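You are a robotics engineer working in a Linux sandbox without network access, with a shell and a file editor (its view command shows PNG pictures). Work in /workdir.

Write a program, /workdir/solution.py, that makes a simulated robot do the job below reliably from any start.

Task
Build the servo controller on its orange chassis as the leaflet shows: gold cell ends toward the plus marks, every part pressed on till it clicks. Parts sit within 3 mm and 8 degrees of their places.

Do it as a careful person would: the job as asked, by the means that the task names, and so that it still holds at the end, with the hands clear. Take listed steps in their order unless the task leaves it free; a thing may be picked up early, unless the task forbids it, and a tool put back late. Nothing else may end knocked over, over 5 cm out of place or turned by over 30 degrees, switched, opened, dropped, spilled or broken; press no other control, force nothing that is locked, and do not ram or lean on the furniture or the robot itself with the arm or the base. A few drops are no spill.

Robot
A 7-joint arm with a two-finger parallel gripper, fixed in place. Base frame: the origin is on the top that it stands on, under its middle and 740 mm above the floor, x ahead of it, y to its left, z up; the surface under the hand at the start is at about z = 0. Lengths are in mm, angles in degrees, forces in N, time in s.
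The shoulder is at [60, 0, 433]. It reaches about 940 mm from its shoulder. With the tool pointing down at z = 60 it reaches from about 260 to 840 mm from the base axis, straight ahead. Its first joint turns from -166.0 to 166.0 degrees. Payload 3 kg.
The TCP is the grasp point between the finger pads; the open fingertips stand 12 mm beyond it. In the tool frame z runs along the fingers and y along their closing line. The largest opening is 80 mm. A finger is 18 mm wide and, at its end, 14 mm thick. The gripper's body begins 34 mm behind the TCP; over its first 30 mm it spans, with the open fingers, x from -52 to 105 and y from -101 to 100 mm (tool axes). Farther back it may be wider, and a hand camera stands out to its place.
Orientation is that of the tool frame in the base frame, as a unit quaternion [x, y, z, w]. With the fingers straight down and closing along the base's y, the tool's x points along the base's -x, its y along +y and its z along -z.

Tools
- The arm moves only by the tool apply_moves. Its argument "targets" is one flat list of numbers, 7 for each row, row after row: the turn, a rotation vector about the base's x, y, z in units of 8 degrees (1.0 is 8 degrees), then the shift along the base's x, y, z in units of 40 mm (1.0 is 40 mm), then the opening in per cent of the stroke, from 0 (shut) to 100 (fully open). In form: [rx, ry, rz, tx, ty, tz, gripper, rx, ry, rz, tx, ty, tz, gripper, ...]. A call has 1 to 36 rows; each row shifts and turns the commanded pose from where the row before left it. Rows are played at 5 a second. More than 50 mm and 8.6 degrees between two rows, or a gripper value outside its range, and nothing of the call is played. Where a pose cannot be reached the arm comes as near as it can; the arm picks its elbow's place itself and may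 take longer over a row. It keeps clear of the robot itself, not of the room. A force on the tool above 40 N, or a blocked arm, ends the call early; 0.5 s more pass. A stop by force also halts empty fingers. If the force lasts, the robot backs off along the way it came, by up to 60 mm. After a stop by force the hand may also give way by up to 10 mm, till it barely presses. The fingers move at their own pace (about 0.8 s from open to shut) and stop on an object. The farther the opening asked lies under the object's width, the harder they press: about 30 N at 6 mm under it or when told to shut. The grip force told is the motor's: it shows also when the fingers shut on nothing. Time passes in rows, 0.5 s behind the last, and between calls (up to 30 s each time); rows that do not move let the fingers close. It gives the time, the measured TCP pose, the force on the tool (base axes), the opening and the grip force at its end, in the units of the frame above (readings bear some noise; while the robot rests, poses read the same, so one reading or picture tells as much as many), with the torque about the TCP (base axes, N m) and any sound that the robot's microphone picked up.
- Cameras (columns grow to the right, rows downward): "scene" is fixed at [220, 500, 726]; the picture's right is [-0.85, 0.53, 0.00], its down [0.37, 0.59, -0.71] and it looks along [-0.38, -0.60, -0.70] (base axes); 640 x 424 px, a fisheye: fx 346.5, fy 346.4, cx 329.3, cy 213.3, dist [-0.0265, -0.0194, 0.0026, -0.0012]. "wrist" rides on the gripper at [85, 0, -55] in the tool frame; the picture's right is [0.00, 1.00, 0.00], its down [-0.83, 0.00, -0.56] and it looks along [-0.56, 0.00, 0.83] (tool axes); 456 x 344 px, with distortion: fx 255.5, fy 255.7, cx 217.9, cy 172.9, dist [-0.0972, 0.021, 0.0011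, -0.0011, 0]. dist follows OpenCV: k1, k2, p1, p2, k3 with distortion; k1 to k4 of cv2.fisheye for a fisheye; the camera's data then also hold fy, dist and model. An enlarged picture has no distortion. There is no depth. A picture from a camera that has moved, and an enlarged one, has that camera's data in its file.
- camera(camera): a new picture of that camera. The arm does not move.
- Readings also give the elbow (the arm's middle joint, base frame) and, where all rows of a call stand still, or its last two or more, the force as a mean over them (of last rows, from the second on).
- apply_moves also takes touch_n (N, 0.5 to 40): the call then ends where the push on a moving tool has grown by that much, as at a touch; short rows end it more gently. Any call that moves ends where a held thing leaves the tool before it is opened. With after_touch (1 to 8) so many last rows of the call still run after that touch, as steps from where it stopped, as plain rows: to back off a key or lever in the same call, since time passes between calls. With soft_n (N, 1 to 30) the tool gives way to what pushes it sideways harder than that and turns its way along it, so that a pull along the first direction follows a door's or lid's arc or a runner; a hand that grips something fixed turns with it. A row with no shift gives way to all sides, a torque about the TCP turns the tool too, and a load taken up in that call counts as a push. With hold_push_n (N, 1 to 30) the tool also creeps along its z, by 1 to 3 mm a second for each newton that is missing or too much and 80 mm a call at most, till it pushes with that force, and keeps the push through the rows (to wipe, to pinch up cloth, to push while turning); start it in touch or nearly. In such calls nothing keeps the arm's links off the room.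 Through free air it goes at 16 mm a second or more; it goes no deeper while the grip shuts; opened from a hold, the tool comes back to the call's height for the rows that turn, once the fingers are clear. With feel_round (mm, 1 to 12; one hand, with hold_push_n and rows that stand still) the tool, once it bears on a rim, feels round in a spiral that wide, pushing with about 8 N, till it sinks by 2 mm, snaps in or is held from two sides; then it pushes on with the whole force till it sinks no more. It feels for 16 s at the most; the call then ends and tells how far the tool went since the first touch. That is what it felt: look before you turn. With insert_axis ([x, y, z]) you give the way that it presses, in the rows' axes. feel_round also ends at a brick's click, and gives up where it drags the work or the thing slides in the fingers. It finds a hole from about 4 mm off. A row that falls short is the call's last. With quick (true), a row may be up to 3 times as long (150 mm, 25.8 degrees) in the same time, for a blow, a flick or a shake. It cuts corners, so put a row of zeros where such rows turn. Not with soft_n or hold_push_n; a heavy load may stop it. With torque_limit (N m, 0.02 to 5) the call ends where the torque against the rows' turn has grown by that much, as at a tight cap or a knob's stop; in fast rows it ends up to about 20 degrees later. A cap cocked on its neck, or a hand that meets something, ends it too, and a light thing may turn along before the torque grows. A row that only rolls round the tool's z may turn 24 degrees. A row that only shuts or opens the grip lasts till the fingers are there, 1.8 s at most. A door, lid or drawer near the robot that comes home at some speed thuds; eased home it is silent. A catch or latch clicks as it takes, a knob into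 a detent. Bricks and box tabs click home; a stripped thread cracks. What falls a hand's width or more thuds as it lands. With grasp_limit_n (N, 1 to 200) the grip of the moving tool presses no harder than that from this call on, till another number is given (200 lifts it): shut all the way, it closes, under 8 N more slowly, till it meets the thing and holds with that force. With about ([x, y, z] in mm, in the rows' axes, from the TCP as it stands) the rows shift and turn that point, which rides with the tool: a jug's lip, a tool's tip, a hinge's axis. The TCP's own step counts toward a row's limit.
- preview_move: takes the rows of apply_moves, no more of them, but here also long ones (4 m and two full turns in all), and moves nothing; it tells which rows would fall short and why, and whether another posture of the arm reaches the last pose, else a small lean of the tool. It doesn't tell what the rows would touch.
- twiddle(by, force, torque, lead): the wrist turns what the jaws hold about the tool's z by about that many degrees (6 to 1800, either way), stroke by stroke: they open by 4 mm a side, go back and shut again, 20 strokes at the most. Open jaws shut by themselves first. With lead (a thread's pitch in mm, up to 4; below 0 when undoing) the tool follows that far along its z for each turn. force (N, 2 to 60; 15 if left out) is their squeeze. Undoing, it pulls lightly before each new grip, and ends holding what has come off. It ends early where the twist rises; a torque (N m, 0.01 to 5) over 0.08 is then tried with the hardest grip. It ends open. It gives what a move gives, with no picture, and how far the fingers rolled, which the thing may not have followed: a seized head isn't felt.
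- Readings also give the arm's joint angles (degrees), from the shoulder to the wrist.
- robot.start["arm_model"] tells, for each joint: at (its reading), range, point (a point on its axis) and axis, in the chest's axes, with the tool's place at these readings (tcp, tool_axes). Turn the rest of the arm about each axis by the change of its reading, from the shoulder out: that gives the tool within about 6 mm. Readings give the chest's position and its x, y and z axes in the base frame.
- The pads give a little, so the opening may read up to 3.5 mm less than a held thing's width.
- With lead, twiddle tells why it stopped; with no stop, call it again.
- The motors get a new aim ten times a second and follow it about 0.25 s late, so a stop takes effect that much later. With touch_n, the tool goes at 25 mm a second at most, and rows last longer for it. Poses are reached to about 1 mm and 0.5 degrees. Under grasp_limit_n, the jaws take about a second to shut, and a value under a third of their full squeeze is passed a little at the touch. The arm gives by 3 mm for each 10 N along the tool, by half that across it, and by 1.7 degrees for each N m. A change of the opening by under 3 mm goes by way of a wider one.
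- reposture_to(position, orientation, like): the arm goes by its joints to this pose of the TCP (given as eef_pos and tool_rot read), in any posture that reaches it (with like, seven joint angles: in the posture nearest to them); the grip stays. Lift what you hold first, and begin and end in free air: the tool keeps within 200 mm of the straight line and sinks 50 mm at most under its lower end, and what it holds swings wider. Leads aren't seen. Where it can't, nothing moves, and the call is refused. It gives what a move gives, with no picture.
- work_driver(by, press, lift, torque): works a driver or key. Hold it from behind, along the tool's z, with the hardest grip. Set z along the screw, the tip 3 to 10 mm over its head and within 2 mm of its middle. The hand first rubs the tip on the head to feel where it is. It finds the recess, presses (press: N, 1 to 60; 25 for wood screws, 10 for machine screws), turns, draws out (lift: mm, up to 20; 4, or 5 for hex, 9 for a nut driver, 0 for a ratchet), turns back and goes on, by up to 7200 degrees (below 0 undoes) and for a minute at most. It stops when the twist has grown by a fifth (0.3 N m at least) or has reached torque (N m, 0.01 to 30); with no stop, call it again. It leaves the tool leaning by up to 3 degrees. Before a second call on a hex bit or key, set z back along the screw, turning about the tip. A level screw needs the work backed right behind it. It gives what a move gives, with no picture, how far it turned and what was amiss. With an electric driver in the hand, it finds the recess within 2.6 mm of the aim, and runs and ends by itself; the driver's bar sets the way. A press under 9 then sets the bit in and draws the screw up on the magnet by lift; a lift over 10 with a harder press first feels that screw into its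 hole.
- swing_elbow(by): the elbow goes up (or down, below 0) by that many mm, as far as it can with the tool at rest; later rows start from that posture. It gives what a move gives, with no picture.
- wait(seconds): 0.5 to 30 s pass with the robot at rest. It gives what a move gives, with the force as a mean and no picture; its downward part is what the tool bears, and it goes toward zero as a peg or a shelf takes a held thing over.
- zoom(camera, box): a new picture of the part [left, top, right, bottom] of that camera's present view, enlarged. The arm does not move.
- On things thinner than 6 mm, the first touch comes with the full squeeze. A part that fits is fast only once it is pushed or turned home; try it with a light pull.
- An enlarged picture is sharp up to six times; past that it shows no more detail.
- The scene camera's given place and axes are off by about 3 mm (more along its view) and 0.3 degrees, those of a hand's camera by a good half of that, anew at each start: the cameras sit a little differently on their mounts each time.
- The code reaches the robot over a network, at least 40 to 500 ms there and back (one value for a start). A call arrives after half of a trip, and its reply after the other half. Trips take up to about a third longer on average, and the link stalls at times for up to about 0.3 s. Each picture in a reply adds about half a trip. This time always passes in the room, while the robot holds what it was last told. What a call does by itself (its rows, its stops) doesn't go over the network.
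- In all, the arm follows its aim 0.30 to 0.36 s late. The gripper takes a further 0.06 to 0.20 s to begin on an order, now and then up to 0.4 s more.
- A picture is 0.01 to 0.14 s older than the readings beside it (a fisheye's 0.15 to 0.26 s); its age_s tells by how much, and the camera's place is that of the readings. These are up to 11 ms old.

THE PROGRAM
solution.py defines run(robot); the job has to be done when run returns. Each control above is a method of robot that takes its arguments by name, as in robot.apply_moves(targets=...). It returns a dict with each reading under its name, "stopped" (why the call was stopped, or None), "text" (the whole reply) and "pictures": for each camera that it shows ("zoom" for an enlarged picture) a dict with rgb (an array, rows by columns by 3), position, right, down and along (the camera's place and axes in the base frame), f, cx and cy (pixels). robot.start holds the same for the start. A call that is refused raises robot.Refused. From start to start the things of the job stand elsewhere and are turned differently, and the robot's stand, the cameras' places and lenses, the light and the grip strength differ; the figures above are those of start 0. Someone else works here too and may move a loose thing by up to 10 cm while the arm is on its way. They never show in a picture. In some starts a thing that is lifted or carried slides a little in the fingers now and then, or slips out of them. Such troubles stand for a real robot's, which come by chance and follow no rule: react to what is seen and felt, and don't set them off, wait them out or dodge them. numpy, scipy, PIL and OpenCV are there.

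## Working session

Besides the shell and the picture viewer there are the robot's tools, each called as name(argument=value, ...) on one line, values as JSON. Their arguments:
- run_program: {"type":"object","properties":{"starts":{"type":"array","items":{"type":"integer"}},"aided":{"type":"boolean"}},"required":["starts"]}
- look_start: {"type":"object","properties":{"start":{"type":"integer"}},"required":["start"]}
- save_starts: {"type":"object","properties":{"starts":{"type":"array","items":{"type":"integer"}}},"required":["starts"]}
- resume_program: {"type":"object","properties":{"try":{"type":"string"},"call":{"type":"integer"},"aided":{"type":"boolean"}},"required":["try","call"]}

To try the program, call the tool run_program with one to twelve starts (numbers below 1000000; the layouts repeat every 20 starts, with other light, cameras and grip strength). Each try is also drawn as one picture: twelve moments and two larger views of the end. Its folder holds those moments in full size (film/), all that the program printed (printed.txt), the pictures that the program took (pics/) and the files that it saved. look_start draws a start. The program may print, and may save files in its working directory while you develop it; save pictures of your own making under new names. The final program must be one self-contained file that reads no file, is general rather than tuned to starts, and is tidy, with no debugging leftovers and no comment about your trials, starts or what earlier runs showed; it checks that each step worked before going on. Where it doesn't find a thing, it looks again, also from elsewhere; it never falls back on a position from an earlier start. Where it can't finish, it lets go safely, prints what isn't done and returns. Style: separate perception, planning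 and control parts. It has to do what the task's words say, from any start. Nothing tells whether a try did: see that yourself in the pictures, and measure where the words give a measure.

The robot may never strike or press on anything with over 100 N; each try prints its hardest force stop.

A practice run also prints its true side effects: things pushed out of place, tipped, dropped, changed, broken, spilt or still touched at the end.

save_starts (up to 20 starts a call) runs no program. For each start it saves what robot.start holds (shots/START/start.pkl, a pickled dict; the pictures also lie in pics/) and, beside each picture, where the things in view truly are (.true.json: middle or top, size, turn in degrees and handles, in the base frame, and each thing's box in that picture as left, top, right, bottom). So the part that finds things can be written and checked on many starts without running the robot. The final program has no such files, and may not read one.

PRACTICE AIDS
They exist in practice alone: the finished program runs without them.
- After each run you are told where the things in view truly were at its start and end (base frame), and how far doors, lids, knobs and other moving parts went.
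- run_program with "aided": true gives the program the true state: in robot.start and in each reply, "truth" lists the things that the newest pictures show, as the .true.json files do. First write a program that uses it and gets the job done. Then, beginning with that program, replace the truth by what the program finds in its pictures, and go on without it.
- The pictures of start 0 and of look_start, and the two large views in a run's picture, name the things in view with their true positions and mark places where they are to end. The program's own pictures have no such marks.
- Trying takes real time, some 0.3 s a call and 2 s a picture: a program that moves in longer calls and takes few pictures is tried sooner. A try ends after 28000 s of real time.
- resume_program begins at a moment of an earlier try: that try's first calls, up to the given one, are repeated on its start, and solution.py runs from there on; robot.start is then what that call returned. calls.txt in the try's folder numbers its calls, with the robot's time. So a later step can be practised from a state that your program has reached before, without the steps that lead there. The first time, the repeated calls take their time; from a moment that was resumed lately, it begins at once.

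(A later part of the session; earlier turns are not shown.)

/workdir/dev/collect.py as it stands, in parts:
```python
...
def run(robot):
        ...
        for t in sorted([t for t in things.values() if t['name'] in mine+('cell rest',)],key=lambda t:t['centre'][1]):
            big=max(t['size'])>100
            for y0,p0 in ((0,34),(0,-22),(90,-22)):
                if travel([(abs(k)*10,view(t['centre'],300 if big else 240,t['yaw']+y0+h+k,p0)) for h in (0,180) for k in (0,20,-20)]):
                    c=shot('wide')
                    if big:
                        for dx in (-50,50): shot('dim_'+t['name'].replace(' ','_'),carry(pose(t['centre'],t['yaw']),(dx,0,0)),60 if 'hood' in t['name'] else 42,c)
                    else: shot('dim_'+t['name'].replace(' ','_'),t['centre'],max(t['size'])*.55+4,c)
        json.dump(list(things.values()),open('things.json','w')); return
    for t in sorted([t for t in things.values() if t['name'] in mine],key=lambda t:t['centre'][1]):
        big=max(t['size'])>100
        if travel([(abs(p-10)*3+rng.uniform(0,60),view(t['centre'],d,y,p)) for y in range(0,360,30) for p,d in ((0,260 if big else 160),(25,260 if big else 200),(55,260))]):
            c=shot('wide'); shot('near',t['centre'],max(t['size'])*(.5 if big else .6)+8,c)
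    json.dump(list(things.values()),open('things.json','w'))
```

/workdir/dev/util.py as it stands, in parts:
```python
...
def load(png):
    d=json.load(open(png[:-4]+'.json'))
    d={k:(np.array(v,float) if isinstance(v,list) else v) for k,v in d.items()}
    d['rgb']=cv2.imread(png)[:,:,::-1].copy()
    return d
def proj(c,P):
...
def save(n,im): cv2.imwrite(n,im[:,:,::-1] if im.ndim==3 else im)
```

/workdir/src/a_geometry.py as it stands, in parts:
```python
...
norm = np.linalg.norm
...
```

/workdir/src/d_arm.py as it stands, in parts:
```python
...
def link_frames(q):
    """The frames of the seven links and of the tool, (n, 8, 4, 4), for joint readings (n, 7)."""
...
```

run_program(starts=[0,6,7,9,14,15,18], aided=true)

```text
start 0: the program ran to its end; ended at 206 s after 159 calls; force stops 0; side effects: none; picture: runs/011_start0/film.png
truly, at the start (base frame, mm): main board middle [319.0, 287.0, 26.0], turned -163.0 degrees; display module middle [423.0, 185.0, 9.0], turned 52.0 degrees; driver module middle [398.0, 69.0, 11.0], turned -120.0 degrees; relay middle [172.0, 147.0, 11.0], turned -2.0 degrees; fuse middle [424.0, 128.0, 10.0], turned 91.0 degrees; terminal block middle [243.0, 151.0, 10.0], turned 152.0 degrees; lithium cell middle [397.0, 7.0, 9.0], turned -137.0 degrees; lithium cell middle [374.0, -137.0, 9.0], turned 117.0 degrees; controller hood middle [369.0, -402.0, 29.0], turned 153.0 degrees; servo controller leaflet middle [586.0, -50.0, 133.0], turned -90.0 degrees; cell rest middle [195.0, -230.0, 7.0], turned -90.0 degrees
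truly, at the end (base frame, mm): main board middle [319.0, 287.0, 26.0], turned -163.0 degrees; display module middle [423.0, 185.0, 9.0], turned 52.0 degrees; driver module middle [398.0, 69.0, 11.0], turned -120.0 degrees; relay middle [172.0, 147.0, 11.0], turned -2.0 degrees; fuse middle [424.0, 128.0, 10.0], turned 91.0 degrees; terminal block middle [243.0, 151.0, 10.0], turned 152.0 degrees; lithium cell middle [397.0, 7.0, 9.0], turned -137.0 degrees; controller hood middle [369.0, -402.0, 29.0], turned 153.0 degrees; joint servo middle [282.0, 380.0, 16.0], turned 96.0 degrees; servo controller leaflet middle [586.0, -50.0, 133.0], turned -90.0 degrees; thumb nut middle [200.0, 365.0, 7.0], turned -90.0 degrees; counterweight middle [365.0, 425.0, 7.0], turned -90.0 degrees; joint servo middle [278.0, 445.0, 16.0], turned -84.0 degrees; index pin middle [195.0, 435.0, 33.0], turned -90.0 degrees; pin stand middle [195.0, 435.0, 11.0], turned -90.0 degrees; cell rest middle [195.0, -230.0, 7.0], turned -90.0 degrees
truly, parts that move: lower arm link turns from -20 (shut) to 40 (open) degrees: 25 at the start, 25 to 25 on the way, 25 at the end; arm turret turns from -135 (shut) to 45 (open) degrees: -90 at the start, -90 to -90 on the way, -90 at the end; forearm link turns from -30 (shut) to 45 (open) degrees: 25 at the start, 25 to 25 on the way, 25 at the end
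DEV None [ 14.6   4.1 -22.8 159.3  -4.1  50.7  -5. ] [6.4, 3.9, -14.8, 159.3, -5.0, 50.5, -4.2]

start 6: the program ran to its end; ended at 51 s after 52 calls; force stops 1, the hardest at 40 N; side effects: none; picture: runs/011_start6/film.png
truly, at the start (base frame, mm): main board middle [431.0, 469.0, 26.0], turned -74.0 degrees; display module middle [216.0, 441.0, 9.0], turned 162.0 degrees; driver module middle [323.0, 461.0, 11.0], turned 90.0 degrees; relay middle [329.0, 399.0, 11.0], turned -95.0 degrees; fuse middle [257.0, 617.0, 10.0], turned 91.0 degrees; terminal block middle [364.0, 129.0, 10.0], turned 161.0 degrees; buzzer middle [234.0, 543.0, 9.0], turned 86.0 degrees; lithium cell middle [240.0, -15.0, 9.0], turned 25.0 degrees; lithium cell middle [390.0, 296.0, 9.0], turned -69.0 degrees; controller hood middle [383.0, -44.0, 29.0], turned -78.0 degrees; servo controller leaflet middle [595.0, 306.0, 133.0], turned -90.0 degrees
truly, at the end (base frame, mm): main board middle [431.0, 469.0, 26.0], turned -74.0 degrees; display module middle [216.0, 441.0, 9.0], turned 162.0 degrees; driver module middle [323.0, 461.0, 11.0], turned 90.0 degrees; relay middle [329.0, 399.0, 11.0], turned -95.0 degrees; fuse middle [257.0, 617.0, 10.0], turned 91.0 degrees; terminal block middle [364.0, 129.0, 10.0], turned 161.0 degrees; buzzer middle [234.0, 543.0, 9.0], turned 86.0 degrees; lithium cell middle [240.0, -15.0, 9.0], turned 25.0 degrees; lithium cell middle [390.0, 296.0, 9.0], turned -69.0 degrees; controller hood middle [383.0, -44.0, 29.0], turned -78.0 degrees; joint servo middle [282.0, 680.0, 16.0], turned 96.0 degrees; thumb nut middle [200.0, 665.0, 7.0], turned -90.0 degrees; index pin middle [195.0, 735.0, 33.0], turned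 -90.0 degrees; joint servo middle [278.0, 745.0, 16.0], turned -84.0 degrees; pin stand middle [195.0, 735.0, 11.0], turned -90.0 degrees; counterweight middle [365.0, 725.0, 7.0], turned -90.0 degrees
DEV the force on the tool passed its limit at 40 N (the readings are from after the stop); the commanded pose is now the measured one [-11.9 -31.7 -61.6 134.2 -18.7  93.3  22. ] [9.9, -20.8, -45.7, 135.2, -12.0, 90.4, 12.9]
DEV None [ 11.4  24.4  11.4 145.9 155.2 -11.2  52. ] [13.3, 24.5, 7.3, 144.9, 163.8, -11.3, 41.7]
DEV None [ 52.8  41.7  22.9 108.9 145.6  -9.9  10. ] [53.6, 41.2, 23.2, 110.4, 137.7, -9.2, 18.9]

start 7: the program ran to its end; ended at 54 s after 56 calls; force stops 0; side effects: none; picture: runs/011_start7/film.png
truly, at the start (base frame, mm): main board middle [215.0, 298.0, 26.0], turned 31.0 degrees; display module middle [161.0, 90.0, 9.0], turned -137.0 degrees; driver module middle [266.0, 132.0, 11.0], turned 168.0 degrees; relay middle [372.0, 271.0, 11.0], turned -107.0 degrees; fuse middle [235.0, 94.0, 10.0], turned -57.0 degrees; terminal block middle [296.0, 223.0, 10.0], turned 132.0 degrees; lithium cell middle [590.0, -61.0, 9.0], turned 165.0 degrees; lithium cell middle [350.0, -133.0, 13.0], turned 150.0 degrees; controller hood middle [597.0, -267.0, 29.0], turned 153.0 degrees; knob middle [507.0, 38.0, 9.0], turned -23.0 degrees; cell rest middle [338.0, -154.0, 7.0], turned -30.0 degrees
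truly, at the end (base frame, mm): main board middle [215.0, 298.0, 26.0], turned 31.0 degrees; display module middle [161.0, 90.0, 9.0], turned -137.0 degrees; driver module middle [266.0, 132.0, 11.0], turned 168.0 degrees; relay middle [372.0, 271.0, 11.0], turned -107.0 degrees; fuse middle [235.0, 94.0, 10.0], turned -57.0 degrees; terminal block middle [296.0, 223.0, 10.0], turned 132.0 degrees; buzzer middle [202.0, 168.0, 9.0], turned 48.0 degrees; lithium cell middle [590.0, -61.0, 9.0], turned 165.0 degrees; controller hood middle [597.0, -267.0, 29.0], turned 153.0 degrees; joint servo middle [72.0, 327.0, 16.0], turned 141.0 degrees; counterweight middle [99.0, 417.0, 7.0], turned -45.0 degrees; joint servo middle [23.0, 370.0, 16.0], turned -39.0 degrees; thumb nut middle [25.0, 258.0, 7.0], turned -45.0 degrees; index pin middle [-28.0, 304.0, 33.0], turned -45.0 degrees; pin stand middle [-28.0, 304.0, 11.0], turned -45.0 degrees; lower arm link middle [-48.0, 503.0, 132.0], turned to 25.0 degrees (shut -20.0, open 40.0)
truly, parts that move: lower arm link turns from -20 (shut) to 40 (open) degrees: 25 at the start, 25 to 25 on the way, 25 at the end; forearm link turns from -30 (shut) to 45 (open) degrees: 25 at the start, 25 to 25 on the way, 25 at the end

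start 9: the program ran to its end; ended at 62 s after 55 calls; force stops 0; side effects: none; picture: runs/011_start9/film.png
truly, at the start (base frame, mm): main board middle [593.0, 6.0, 26.0], turned -141.0 degrees; display module middle [313.0, 199.0, 9.0], turned -154.0 degrees; driver module middle [535.0, 123.0, 11.0], turned 77.0 degrees; relay middle [474.0, -162.0, 11.0], turned 158.0 degrees; fuse middle [387.0, 16.0, 10.0], turned 125.0 degrees; terminal block middle [466.0, -37.0, 10.0], turned -8.0 degrees; buzzer middle [288.0, 124.0, 9.0], turned 138.0 degrees; lithium cell middle [40.0, -256.0, 9.0], turned 49.0 degrees; lithium cell middle [366.0, -217.0, 9.0], turned 16.0 degrees; controller hood middle [175.0, -302.0, 29.0], turned -136.0 degrees; knob middle [288.0, -339.0, 9.0], turned 23.0 degrees; servo controller leaflet middle [535.0, -310.0, 133.0], turned -136.0 degrees; cell rest middle [117.0, -159.0, 7.0], turned -135.0 degrees
truly, at the end (base frame, mm): main board middle [593.0, 6.0, 26.0], turned -141.0 degrees; display module middle [313.0, 199.0, 9.0], turned -154.0 degrees; driver module middle [535.0, 123.0, 11.0], turned 77.0 degrees; relay middle [474.0, -162.0, 11.0], turned 158.0 degrees; fuse middle [387.0, 16.0, 10.0], turned 125.0 degrees; terminal block middle [466.0, -37.0, 10.0], turned -8.0 degrees; buzzer middle [288.0, 124.0, 9.0], turned 138.0 degrees; lithium cell middle [40.0, -256.0, 9.0], turned 49.0 degrees; lithium cell middle [366.0, -217.0, 9.0], turned 16.0 degrees; controller hood middle [175.0, -302.0, 29.0], turned -136.0 degrees; knob middle [288.0, -339.0, 9.0], turned 23.0 degrees; thumb nut middle [541.0, 258.0, 7.0], turned -135.0 degrees; index pin middle [587.0, 311.0, 33.0], turned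 -135.0 degrees; pin stand middle [587.0, 311.0, 11.0], turned -135.0 degrees; joint servo middle [610.0, 211.0, 16.0], turned 51.0 degrees; joint servo middle [653.0, 259.0, 16.0], turned -129.0 degrees

start 14: the program ran to its end; ended at 50 s after 54 calls; force stops 1, the hardest at 40 N; side effects: none; picture: runs/011_start14/film.png
truly, at the start (base frame, mm): main board middle [341.0, 471.0, 26.0], turned 94.0 degrees; display module middle [170.0, 320.0, 9.0], turned 102.0 degrees; driver module middle [447.0, 138.0, 11.0], turned 62.0 degrees; relay middle [338.0, 347.0, 11.0], turned 29.0 degrees; fuse middle [430.0, 192.0, 10.0], turned -81.0 degrees; terminal block middle [290.0, 288.0, 10.0], turned 7.0 degrees; buzzer middle [373.0, 276.0, 9.0], turned -168.0 degrees; lithium cell middle [313.0, -231.0, 9.0], turned 90.0 degrees; lithium cell middle [472.0, -177.0, 9.0], turned -41.0 degrees; controller hood middle [365.0, -33.0, 29.0], turned -175.0 degrees; knob middle [337.0, -163.0, 9.0], turned -5.0 degrees; cell rest middle [195.0, -30.0, 7.0], turned -90.0 degrees
truly, at the end (base frame, mm): main board middle [341.0, 471.0, 26.0], turned 94.0 degrees; display module middle [170.0, 320.0, 9.0], turned 102.0 degrees; relay middle [338.0, 347.0, 11.0], turned 29.0 degrees; terminal block middle [290.0, 288.0, 10.0], turned 7.0 degrees; buzzer middle [373.0, 276.0, 9.0], turned -168.0 degrees; lithium cell middle [313.0, -231.0, 9.0], turned 90.0 degrees; controller hood middle [365.0, -33.0, 29.0], turned -175.0 degrees; knob middle [337.0, -163.0, 9.0], turned -5.0 degrees; joint servo middle [282.0, 580.0, 16.0], turned 96.0 degrees; thumb nut middle [200.0, 565.0, 7.0], turned -90.0 degrees; index pin middle [195.0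, 635.0, 33.0], turned -90.0 degrees; joint servo middle [278.0, 645.0, 16.0], turned -84.0 degrees; counterweight middle [365.0, 625.0, 7.0], turned -90.0 degrees; pin stand middle [195.0, 635.0, 11.0], turned -90.0 degrees; lower arm link middle [322.0, 790.0, 132.0], turned to 25.0 degrees (shut -20.0, open 40.0); forearm link middle [397.0, 790.0, 113.0], turned to 25.0 degrees (shut -30.0, open 45.0)
truly, parts that move: lower arm link turns from -20 (shut) to 40 (open) degrees: 25 at the start, 25 to 25 on the way, 25 at the end; forearm link turns from -30 (shut) to 45 (open) degrees: 25 at the start, 25 to 25 on the way, 25 at the end
DEV the force on the tool passed its limit at 40 N (the readings are from after the stop); the commanded pose is now the measured one [-46.2 -16.6 -31.9 135.   -6.   89.3   7. ] [-41.0, -15.3, -16.8, 135.1, -3.8, 89.3, 3.7]
DEV None [ 72.1  25.5  -6.2 160.5 -24.6  -6.4  61. ] [71.8, 25.2, -3.9, 161.2, -15.5, -6.5, 53.7]

start 15: the program ran to its end; ended at 74 s after 59 calls; force stops 0; side effects: none; picture: runs/011_start15/film.png
truly, at the start (base frame, mm): main board middle [370.0, 119.0, 26.0], turned 67.0 degrees; display module middle [387.0, -33.0, 9.0], turned -67.0 degrees; driver module middle [232.0, 161.0, 11.0], turned -45.0 degrees; relay middle [168.0, 11.0, 11.0], turned 24.0 degrees; fuse middle [433.0, -234.0, 10.0], turned -85.0 degrees; terminal block middle [287.0, 26.0, 10.0], turned -12.0 degrees; buzzer middle [396.0, -106.0, 9.0], turned -52.0 degrees; lithium cell middle [351.0, -313.0, 9.0], turned 40.0 degrees; lithium cell middle [99.0, -240.0, 13.0], turned 90.0 degrees; controller hood middle [360.0, -516.0, 29.0], turned 20.0 degrees; knob middle [157.0, -462.0, 9.0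], turned 7.0 degrees; servo controller leaflet middle [589.0, -159.0, 133.0], turned -90.0 degrees; cell rest middle [75.0, -240.0, 7.0], turned -90.0 degrees
truly, at the end (base frame, mm): main board middle [370.0, 119.0, 26.0], turned 67.0 degrees; display module middle [387.0, -33.0, 9.0], turned -67.0 degrees; driver module middle [232.0, 161.0, 11.0], turned -45.0 degrees; relay middle [168.0, 11.0, 11.0], turned 24.0 degrees; fuse middle [433.0, -234.0, 10.0], turned -85.0 degrees; terminal block middle [287.0, 26.0, 10.0], turned -12.0 degrees; buzzer middle [396.0, -106.0, 9.0], turned -52.0 degrees; lithium cell middle [351.0, -313.0, 9.0], turned 40.0 degrees; lithium cell middle [99.0, -240.0, 13.0], turned 90.0 degrees; controller hood middle [360.0, -516.0, 29.0], turned 20.0 degrees; knob middle [157.0, -462.0, 9.0], turned 7.0 degrees; thumb nut middle [200.0, 265.0, 7.0], turned -90.0 degrees; joint servo middle [282.0, 280.0, 16.0], turned 96.0 degrees; index pin middle [195.0, 335.0, 33.0], turned -90.0 degrees; pin stand middle [195.0, 335.0, 11.0], turned -90.0 degrees; joint servo middle [278.0, 345.0, 16.0], turned -84.0 degrees
truly, parts that move: lower arm link turns from -20 (shut) to 40 (open) degrees: 25 at the start, 25 to 25 on the way, 25 at the end; forearm link turns from -30 (shut) to 45 (open) degrees: 25 at the start, 25 to 25 on the way, 25 at the end; arm turret turns from -135 (shut) to 45 (open) degrees: -90 at the start, -90 to -90 on the way, -90 at the end

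start 18: the program ran to its end; ended at 50 s after 53 calls; force stops 0; side effects: none; picture: runs/011_start18/film.png
truly, at the start (base frame, mm): main board middle [677.0, 233.0, 26.0], turned -143.0 degrees; display module middle [447.0, 277.0, 9.0], turned -33.0 degrees; driver module middle [443.0, 417.0, 11.0], turned 49.0 degrees; relay middle [500.0, 43.0, 11.0], turned 34.0 degrees; fuse middle [436.0, 214.0, 10.0], turned 52.0 degrees; terminal block middle [418.0, -75.0, 10.0], turned 113.0 degrees; buzzer middle [560.0, 113.0, 9.0], turned 4.0 degrees; lithium cell middle [193.0, -1.0, 13.0], turned -142.0 degrees; lithium cell middle [282.0, -81.0, 9.0], turned -158.0 degrees; controller hood middle [214.0, -286.0, 29.0], turned -69.0 degrees; knob middle [373.0, -125.0, 9.0], turned -88.0 degrees; servo controller leaflet middle [592.0, -176.0, 133.0], turned -133.0 degrees; cell rest middle [208.0, -20.0, 7.0], turned -142.0 degrees
truly, at the end (base frame, mm): main board middle [677.0, 233.0, 26.0], turned -143.0 degrees; driver module middle [443.0, 417.0, 11.0], turned 49.0 degrees; lithium cell middle [193.0, -1.0, 13.0], turned -142.0 degrees; lithium cell middle [282.0, -81.0, 9.0], turned -158.0 degrees; controller hood middle [214.0, -286.0, 29.0], turned -69.0 degrees; thumb nut middle [612.0, 399.0, 7.0], turned -135.0 degrees; index pin middle [658.0, 452.0, 33.0], turned -135.0 degrees; pin stand middle [658.0, 452.0, 11.0], turned -135.0 degrees; joint servo middle [680.0, 352.0, 16.0], turned 51.0 degrees; joint servo middle [723.0, 401.0, 16.0], turned -129.0 degrees; counterweight middle [771.0, 325.0, 7.0], turned -135.0 degrees; arm turret middle [828.0, 503.0, 53.0], turned to -90.0 degrees (shut -135.0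, open 45.0); lower arm link middle [857.0, 472.0, 132.0], turned to 25.0 degrees (shut -20.0, open 40.0)
truly, parts that move: arm turret turns from -135 (shut) to 45 (open) degrees: -90 at the start, -90 to -90 on the way, -90 at the end; lower arm link turns from -20 (shut) to 40 (open) degrees: 25 at the start, 25 to 25 on the way, 25 at the end
DEV None [ 13.9   2.5 -66.9 157.7 -27.7  40.2 -29. ] [2.3, 2.0, -55.5, 157.5, -28.3, 40.6, -28.6]
```

```bash
cd /workdir/dev; python3 - <<'E'
from util import *
from scipy.spatial.transform import Rotation as Rot
r='../runs/011_start0/'
T=json.load(open(r+'things.json'))
rows=[]
for name in ['display module','driver module','relay','fuse','terminal block','buzzer','knob']:
    t=[x for x in T if x['name']==name][0]
    R=Rot.from_euler('z',t['yaw'],degrees=True).as_matrix()
    row=[]
    for p in sorted(glob.glob(r+'d*dim_'+name.replace(' ','_')+'.png'))[:3]:
        c=load(p); im=c['rgb'][::-1,::-1][:,60:400]; row.append(cv2.resize(im,(260,265),interpolation=cv2.INTER_AREA))
    row+=[np.zeros((265,260,3),np.uint8)]*3
    rows.append(np.vstack(row[:3]))
a=np.hstack(rows)
P=[p for n in ('controller_hood','cell_rest','lithium_cell') for p in sorted(glob.glob(r+'d*dim_'+n+'.png'))]
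print([p.split('/')[-1][:-4] for p in P])
N=[cv2.resize(load(p)['rgb'][::-1,::-1],(364,275),interpolation=cv2.INTER_AREA) for p in P[:10]]
save('m.png',np.vstack([a,np.hstack(N[:5]),np.hstack(N[5:10])]))
E
```

```text
['d036_dim_controller_hood', 'd037_dim_controller_hood', 'd039_dim_controller_hood', 'd040_dim_controller_hood', 'd042_dim_controller_hood', 'd043_dim_controller_hood', 'd051_dim_cell_rest', 'd053_dim_cell_rest', 'd055_dim_cell_rest', 'd063_dim_lithium_cell', 'd065_dim_lithium_cell', 'd067_dim_lithium_cell', 'd069_dim_lithium_cell', 'd071_dim_lithium_cell', 'd073_dim_lithium_cell']
```

View /workdir/dev/m.png

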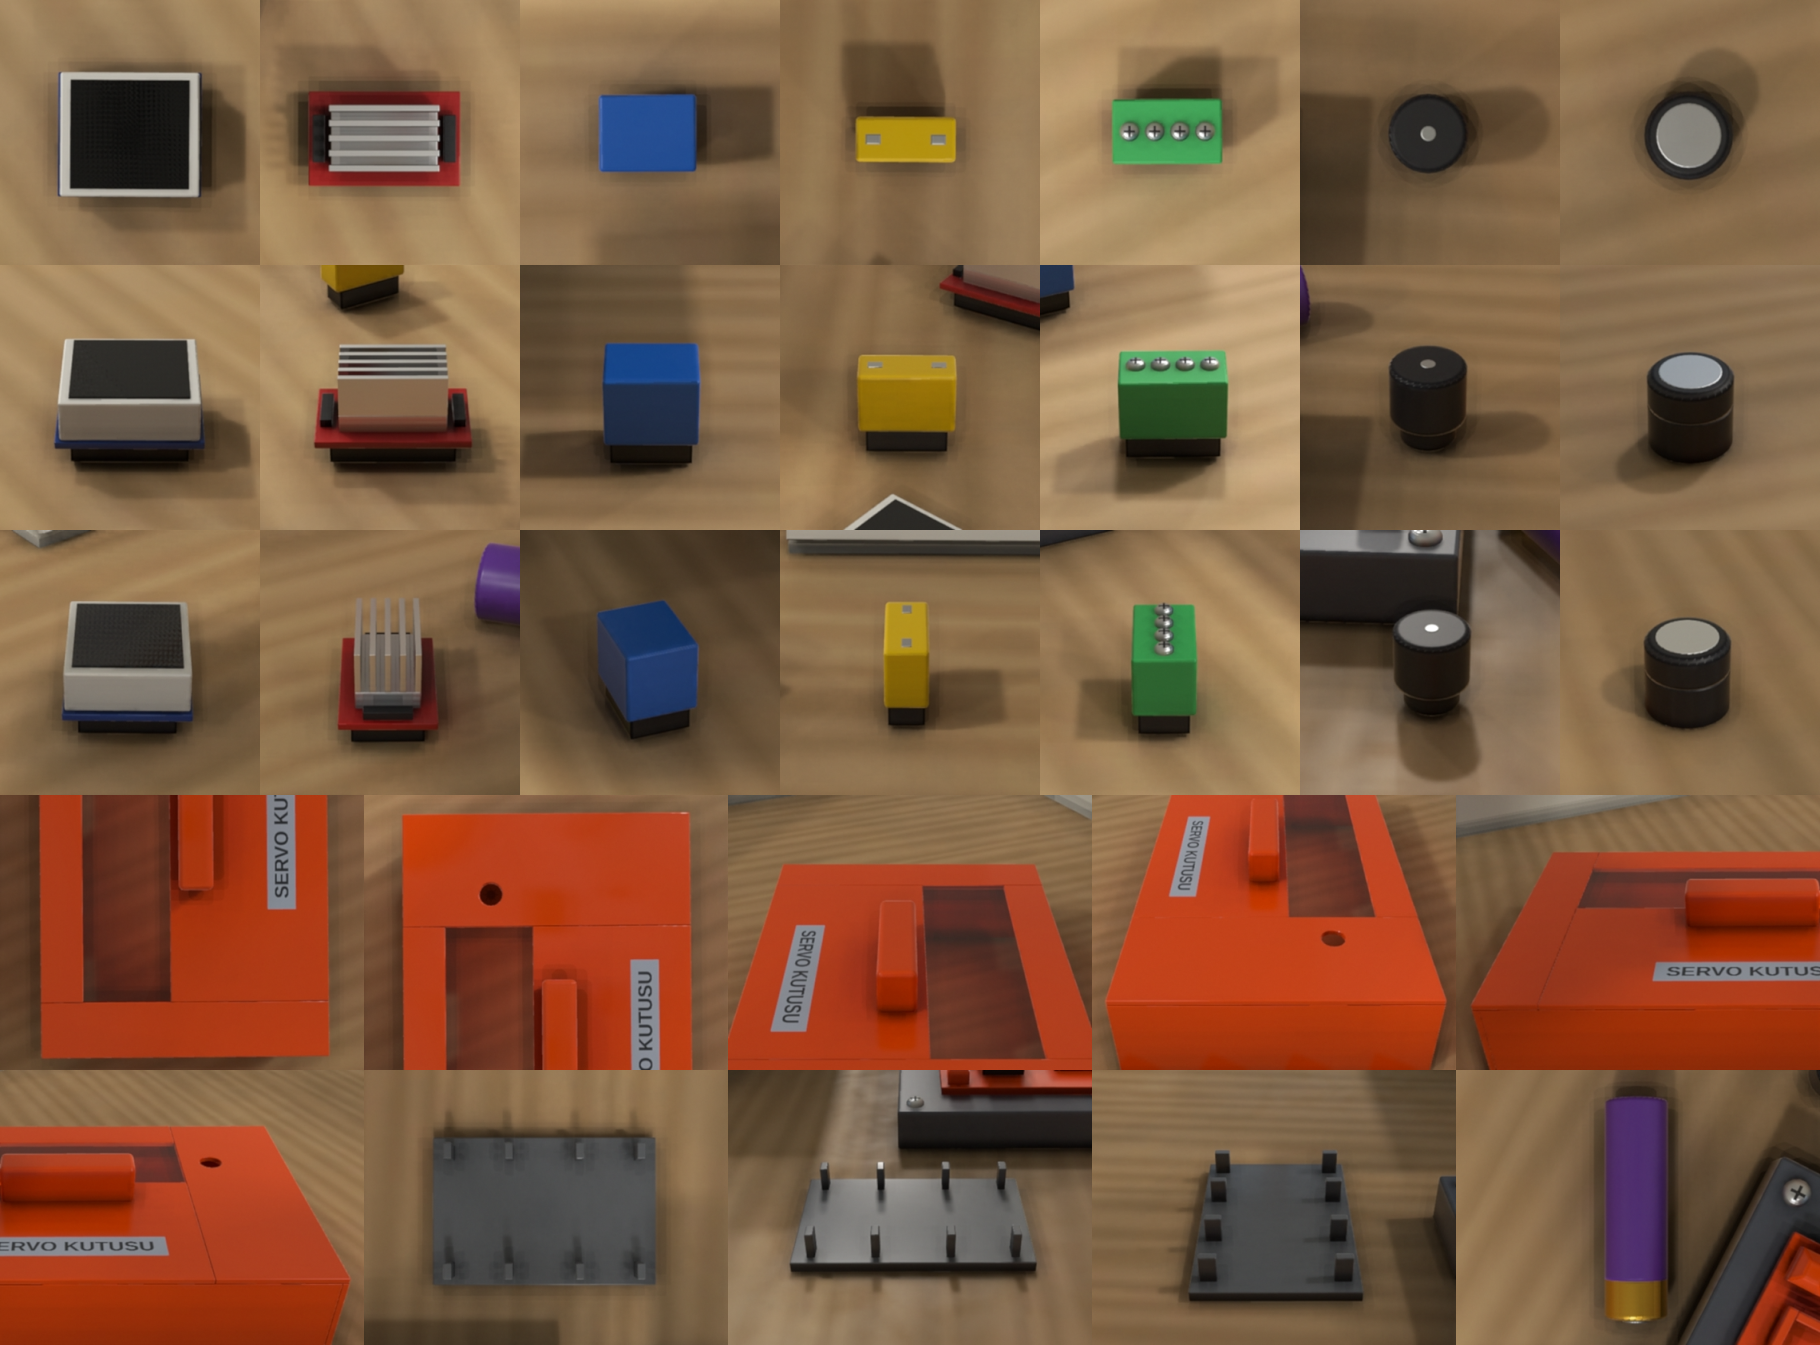

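```bash
cd /workdir/dev; head -22 ../runs/011_start14/calls.txt | tr '\n' ';'; ls ../runs/011_start14/film; python3 - <<'E'
exec(open('../src/a_geometry.py').read()+open('../src/d_arm.py').read())
from util import *
for q in ([9.9,-20.8,-45.7,135.2,-12,90.4,12.9],[-41,-15.3,-16.8,135.1,-3.8,89.3,3.7]):
    F=link_frames(np.array(q))[0]; print(F[[3,4,7],:3,3].round())
for s in (6,14):
  for p in sorted(glob.glob(f'../runs/011_start{s}/d*survey.png')): print(s,p[-14:],load(p)['position'])
E
```

```text
1 2.0 s reposture_to;2 2.1 s camera;3 2.2 s zoom;4 2.4 s zoom;5 4.2 s reposture_to;6 4.2 s camera;7 4.4 s zoom;8 4.5 s zoom;9 4.6 s zoom;10 6.1 s reposture_to;11 6.2 s camera;12 8.9 s reposture_to;13 9.0 s camera;14 9.1 s zoom;15 9.2 s zoom;16 9.4 s zoom;17 9.5 s zoom;18 11.4 s reposture_to;19 11.5 s camera;20 11.6 s zoom;21 15.5 s reposture_to;22 15.6 s camera;00_0s.png
01_6s.png
02_6s.png
03_11s.png
04_19s.png
05_27s.png
06_27s.png
07_33s.png
08_38s.png
09_45s.png
10_45s.png
11_50s.png
[[  13.  -68.  749.]
 [ 340. -250.  630.]
 [ 324. -223.  407.]]
[[  39.  -13.  759.]
 [ 249. -322.  636.]
 [ 237. -298.  412.]]
6 000_survey.png [ 3.605e+02 -4.000e-01  4.979e+02]
6 002_survey.png [291.1 193.5 497.9]
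6 006_survey.png [111.5 296.4 497.8]
6 010_survey.png [ 291.3 -191.8  496.5]
6 012_survey.png [ 290.4 -191.8  496.5]
14 000_survey.png [361.3  -0.  497.8]
14 003_survey.png [ 290.1 -195.1  497.5]
14 007_survey.png [ 213.4 -258.3  501.5]
14 008_survey.png [290.2 192.8 498.1]
14 013_survey.png [111.4 296.1 497.6]
```

View /workdir/runs/011_start14/film.png

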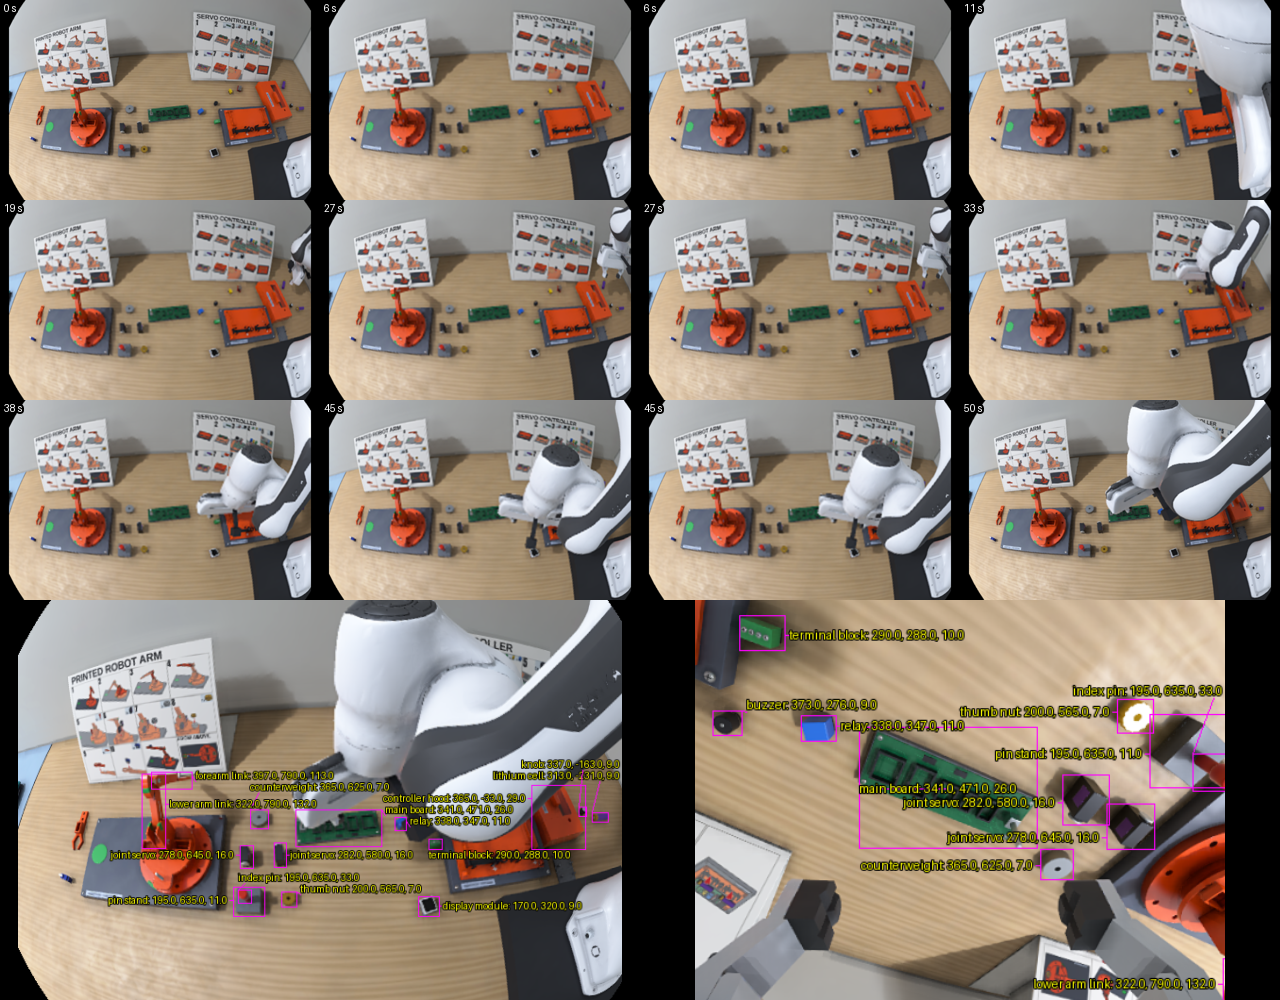

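```bash
cd /workdir/dev; python3 - <<'E'
from util import *
np.set_printoptions(precision=2,suppress=True,linewidth=170)
def chroma(x): x=x.astype(np.float32)+4; return np.stack([np.log(x[...,0]/x[...,1]),np.log(x[...,2]/x[...,1])],-1)
out=[]
for s in range(20):
    im=load(f'../shots/{s}/pics/000_wrist.png')['rgb'];h=cv2.cvtColor(im.astype(np.float32)/255,cv2.COLOR_RGB2HSV)
    m=(h[...,0]>22)&(h[...,0]<48)&(h[...,1]>.28)&(h[...,1]<.65)
    f=im[315:335,5:20].reshape(-1,3)
    wall=im[300:340,200:260].reshape(-1,3)
    out.append(f"{s} wood{np.median(im[m],0).astype(int)}{np.median(chroma(im)[m],0)} fing{np.median(chroma(f),0)} wall{np.median(chroma(wall),0)}")
print('\n'.join(out[::2]+out[1:8:2]))
import collections
D=collections.defaultdict(list)
for r in sorted(glob.glob('../runs/01[01]_*/')):
    T=json.load(open(r+'things.json'))
    for p in sorted(glob.glob(r+'d*near.png')+glob.glob(r+'d*far.png')):
        c=load(p)
        t=min(T,key=lambda t:np.linalg.norm(proj(c,t['centre'])-[228,173]))
        P=np.array(t['centre'],float);P[2]=t['foot_top_z'][1]
        if t['name'] in('main board','controller hood'):
            a=np.radians(t['yaw']);P=P+22*np.array([np.sin(a),-np.cos(a),0]);P[2]=8 if 'board' in t['name'] else 44
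        if t['name'] in('buzzer','terminal block'):
            a=np.radians(t['yaw']);P=P+4.3*np.array([np.cos(a),np.sin(a),0])
        u,v=proj(c,P).round().astype(int)
        im=c['rgb'];h=cv2.cvtColor(im.astype(np.float32)/255,cv2.COLOR_RGB2HSV)
        m=(h[...,0]>22)&(h[...,0]<48)&(h[...,1]>.25)&(h[...,1]<.6)
        if m.sum()<100: continue
        x=np.median(im[v-3:v+4,u-3:u+4].reshape(-1,3),0)
        D[t['name']].append([*chroma(x),x.max()/np.median(im[m].max(1))])
for k,v in D.items(): v=np.array(v);print(k,len(v),'r/g',np.percentile(v[:,0],[0,10,50,90,100]),'b/g',np.percentile(v[:,1],[0,10,50,90,100]),'v',np.percentile(v[:,2],[0,50,90,100]))
E
```

```text
0 wood[160 126  88][ 0.22 -0.35] fing[ 0.01 -0.03] wall[ 0.03 -0.08]
2 wood[135 113  83][ 0.17 -0.3 ] fing[-0.02  0.  ] wall[-0.01 -0.04]
4 wood[115  94  70][ 0.18 -0.28] fing[-0.01  0.02] wall[ 0.01 -0.02]
6 wood[155 132  97][ 0.15 -0.29] fing[-0.04  0.  ] wall[-0.02 -0.03]
8 wood[137 113  82][ 0.18 -0.3 ] fing[0.01 0.  ] wall[ 0.01 -0.03]
10 wood[143 116  82][ 0.19 -0.35] fing[-0.01 -0.04] wall[ 0.01 -0.08]
12 wood[149 122  86][ 0.19 -0.33] fing[ 0.03 -0.1 ] wall[ 0.03 -0.1 ]
14 wood[161 139 106][ 0.14 -0.25] fing[-0.05  0.05] wall[-0.02 -0.01]
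16 wood[132 108  80][ 0.19 -0.29] fing[0.01 0.01] wall[ 0.01 -0.02]
18 wood[137 112  80][ 0.19 -0.32] fing[ 0.02 -0.07] wall[ 0.02 -0.07]
1 wood[147 115  81][ 0.22 -0.34] fing[0.02 0.  ] wall[ 0.09 -0.11]
3 wood[150 126  91][ 0.17 -0.31] fing[ 0.01 -0.07] wall[ 0.03 -0.1 ]
5 wood[142 114  82][ 0.2  -0.32] fing[ 0.02 -0.01] wall[ 0.03 -0.05]
7 wood[152 127  91][ 0.17 -0.32] fing[-0.06  0.02] wall[ 0.   -0.09]
driver module 17 r/g [-0.04 -0.03  0.    0.08  0.42] b/g [-0.12 -0.07 -0.03  0.01  0.05] v [0.33 0.81 1.06 1.19]
fuse 16 r/g [0.13 0.14 0.18 0.2  0.2 ] b/g [-2.25 -2.17 -1.88 -1.48 -1.29] v [0.96 1.3  1.48 1.85]
lithium cell 34 r/g [0.17 0.42 0.47 0.51 0.55] b/g [0.37 0.76 0.86 0.92 0.94] v [0.85 0.95 1.08 1.18]
cell rest 8 r/g [-0.09 -0.07 -0.02 -0.01  0.  ] b/g [0.   0.   0.01 0.07 0.12] v [0.56 0.62 0.74 0.86]
buzzer 17 r/g [-0.06 -0.04  0.02  0.04  0.05] b/g [-0.05 -0.04 -0.02  0.06  0.1 ] v [0.24 0.33 0.4  0.49]
knob 17 r/g [-0.04 -0.04  0.    0.03  0.05] b/g [-0.07 -0.06 -0.03  0.01  0.03] v [0.93 1.06 1.7  1.9 ]
display module 17 r/g [-0.05 -0.04  0.    0.03  0.03] b/g [-0.09 -0.08 -0.03  0.03  0.09] v [0.04 0.17 0.21 0.25]
terminal block 17 r/g [-0.95 -0.95 -0.87 -0.73 -0.47] b/g [-0.65 -0.61 -0.58 -0.49 -0.43] v [0.74 0.96 1.01 1.19]
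joint servo 10 r/g [-0.03 -0.03  0.01  0.02  0.03] b/g [-0.02 -0.02 -0.01  0.04  0.05] v [0.35 0.46 0.52 0.68]
counterweight 2 r/g [-0.03 -0.03 -0.01  0.01  0.02] b/g [-0.02 -0.02 -0.01 -0.    0.  ] v [0.28 0.44 0.57 0.6 ]
index pin 5 r/g [0.83 1.01 1.28 1.32 1.35] b/g [-0.34 -0.33 -0.32 -0.18 -0.09] v [1.19 1.21 1.22 1.22]
thumb nut 4 r/g [0.34 0.35 0.39 0.45 0.47] b/g [-1.28 -1.21 -0.96 -0.42 -0.22] v [0.02 0.24 0.37 0.4 ]
pin stand 4 r/g [0.39 0.46 0.7  1.16 1.32] b/g [-0.36 -0.27 -0.05 -0.02 -0.01] v [0.64 0.77 1.08 1.2 ]
controller hood 7 r/g [1.   1.   1.07 1.2  1.24] b/g [-2.01 -1.51 -0.89 -0.57 -0.51] v [0.83 1.13 1.39 1.41]
relay 16 r/g [-1.01 -0.87 -0.77 -0.58 -0.54] b/g [0.58 0.58 0.62 0.65 0.66] v [0.99 1.18 1.32 1.41]
main board 8 r/g [-1.4  -1.08 -0.9  -0.62 -0.42] b/g [-0.52 -0.48 -0.41 -0.31 -0.27] v [0.49 0.53 0.62 0.67]
```

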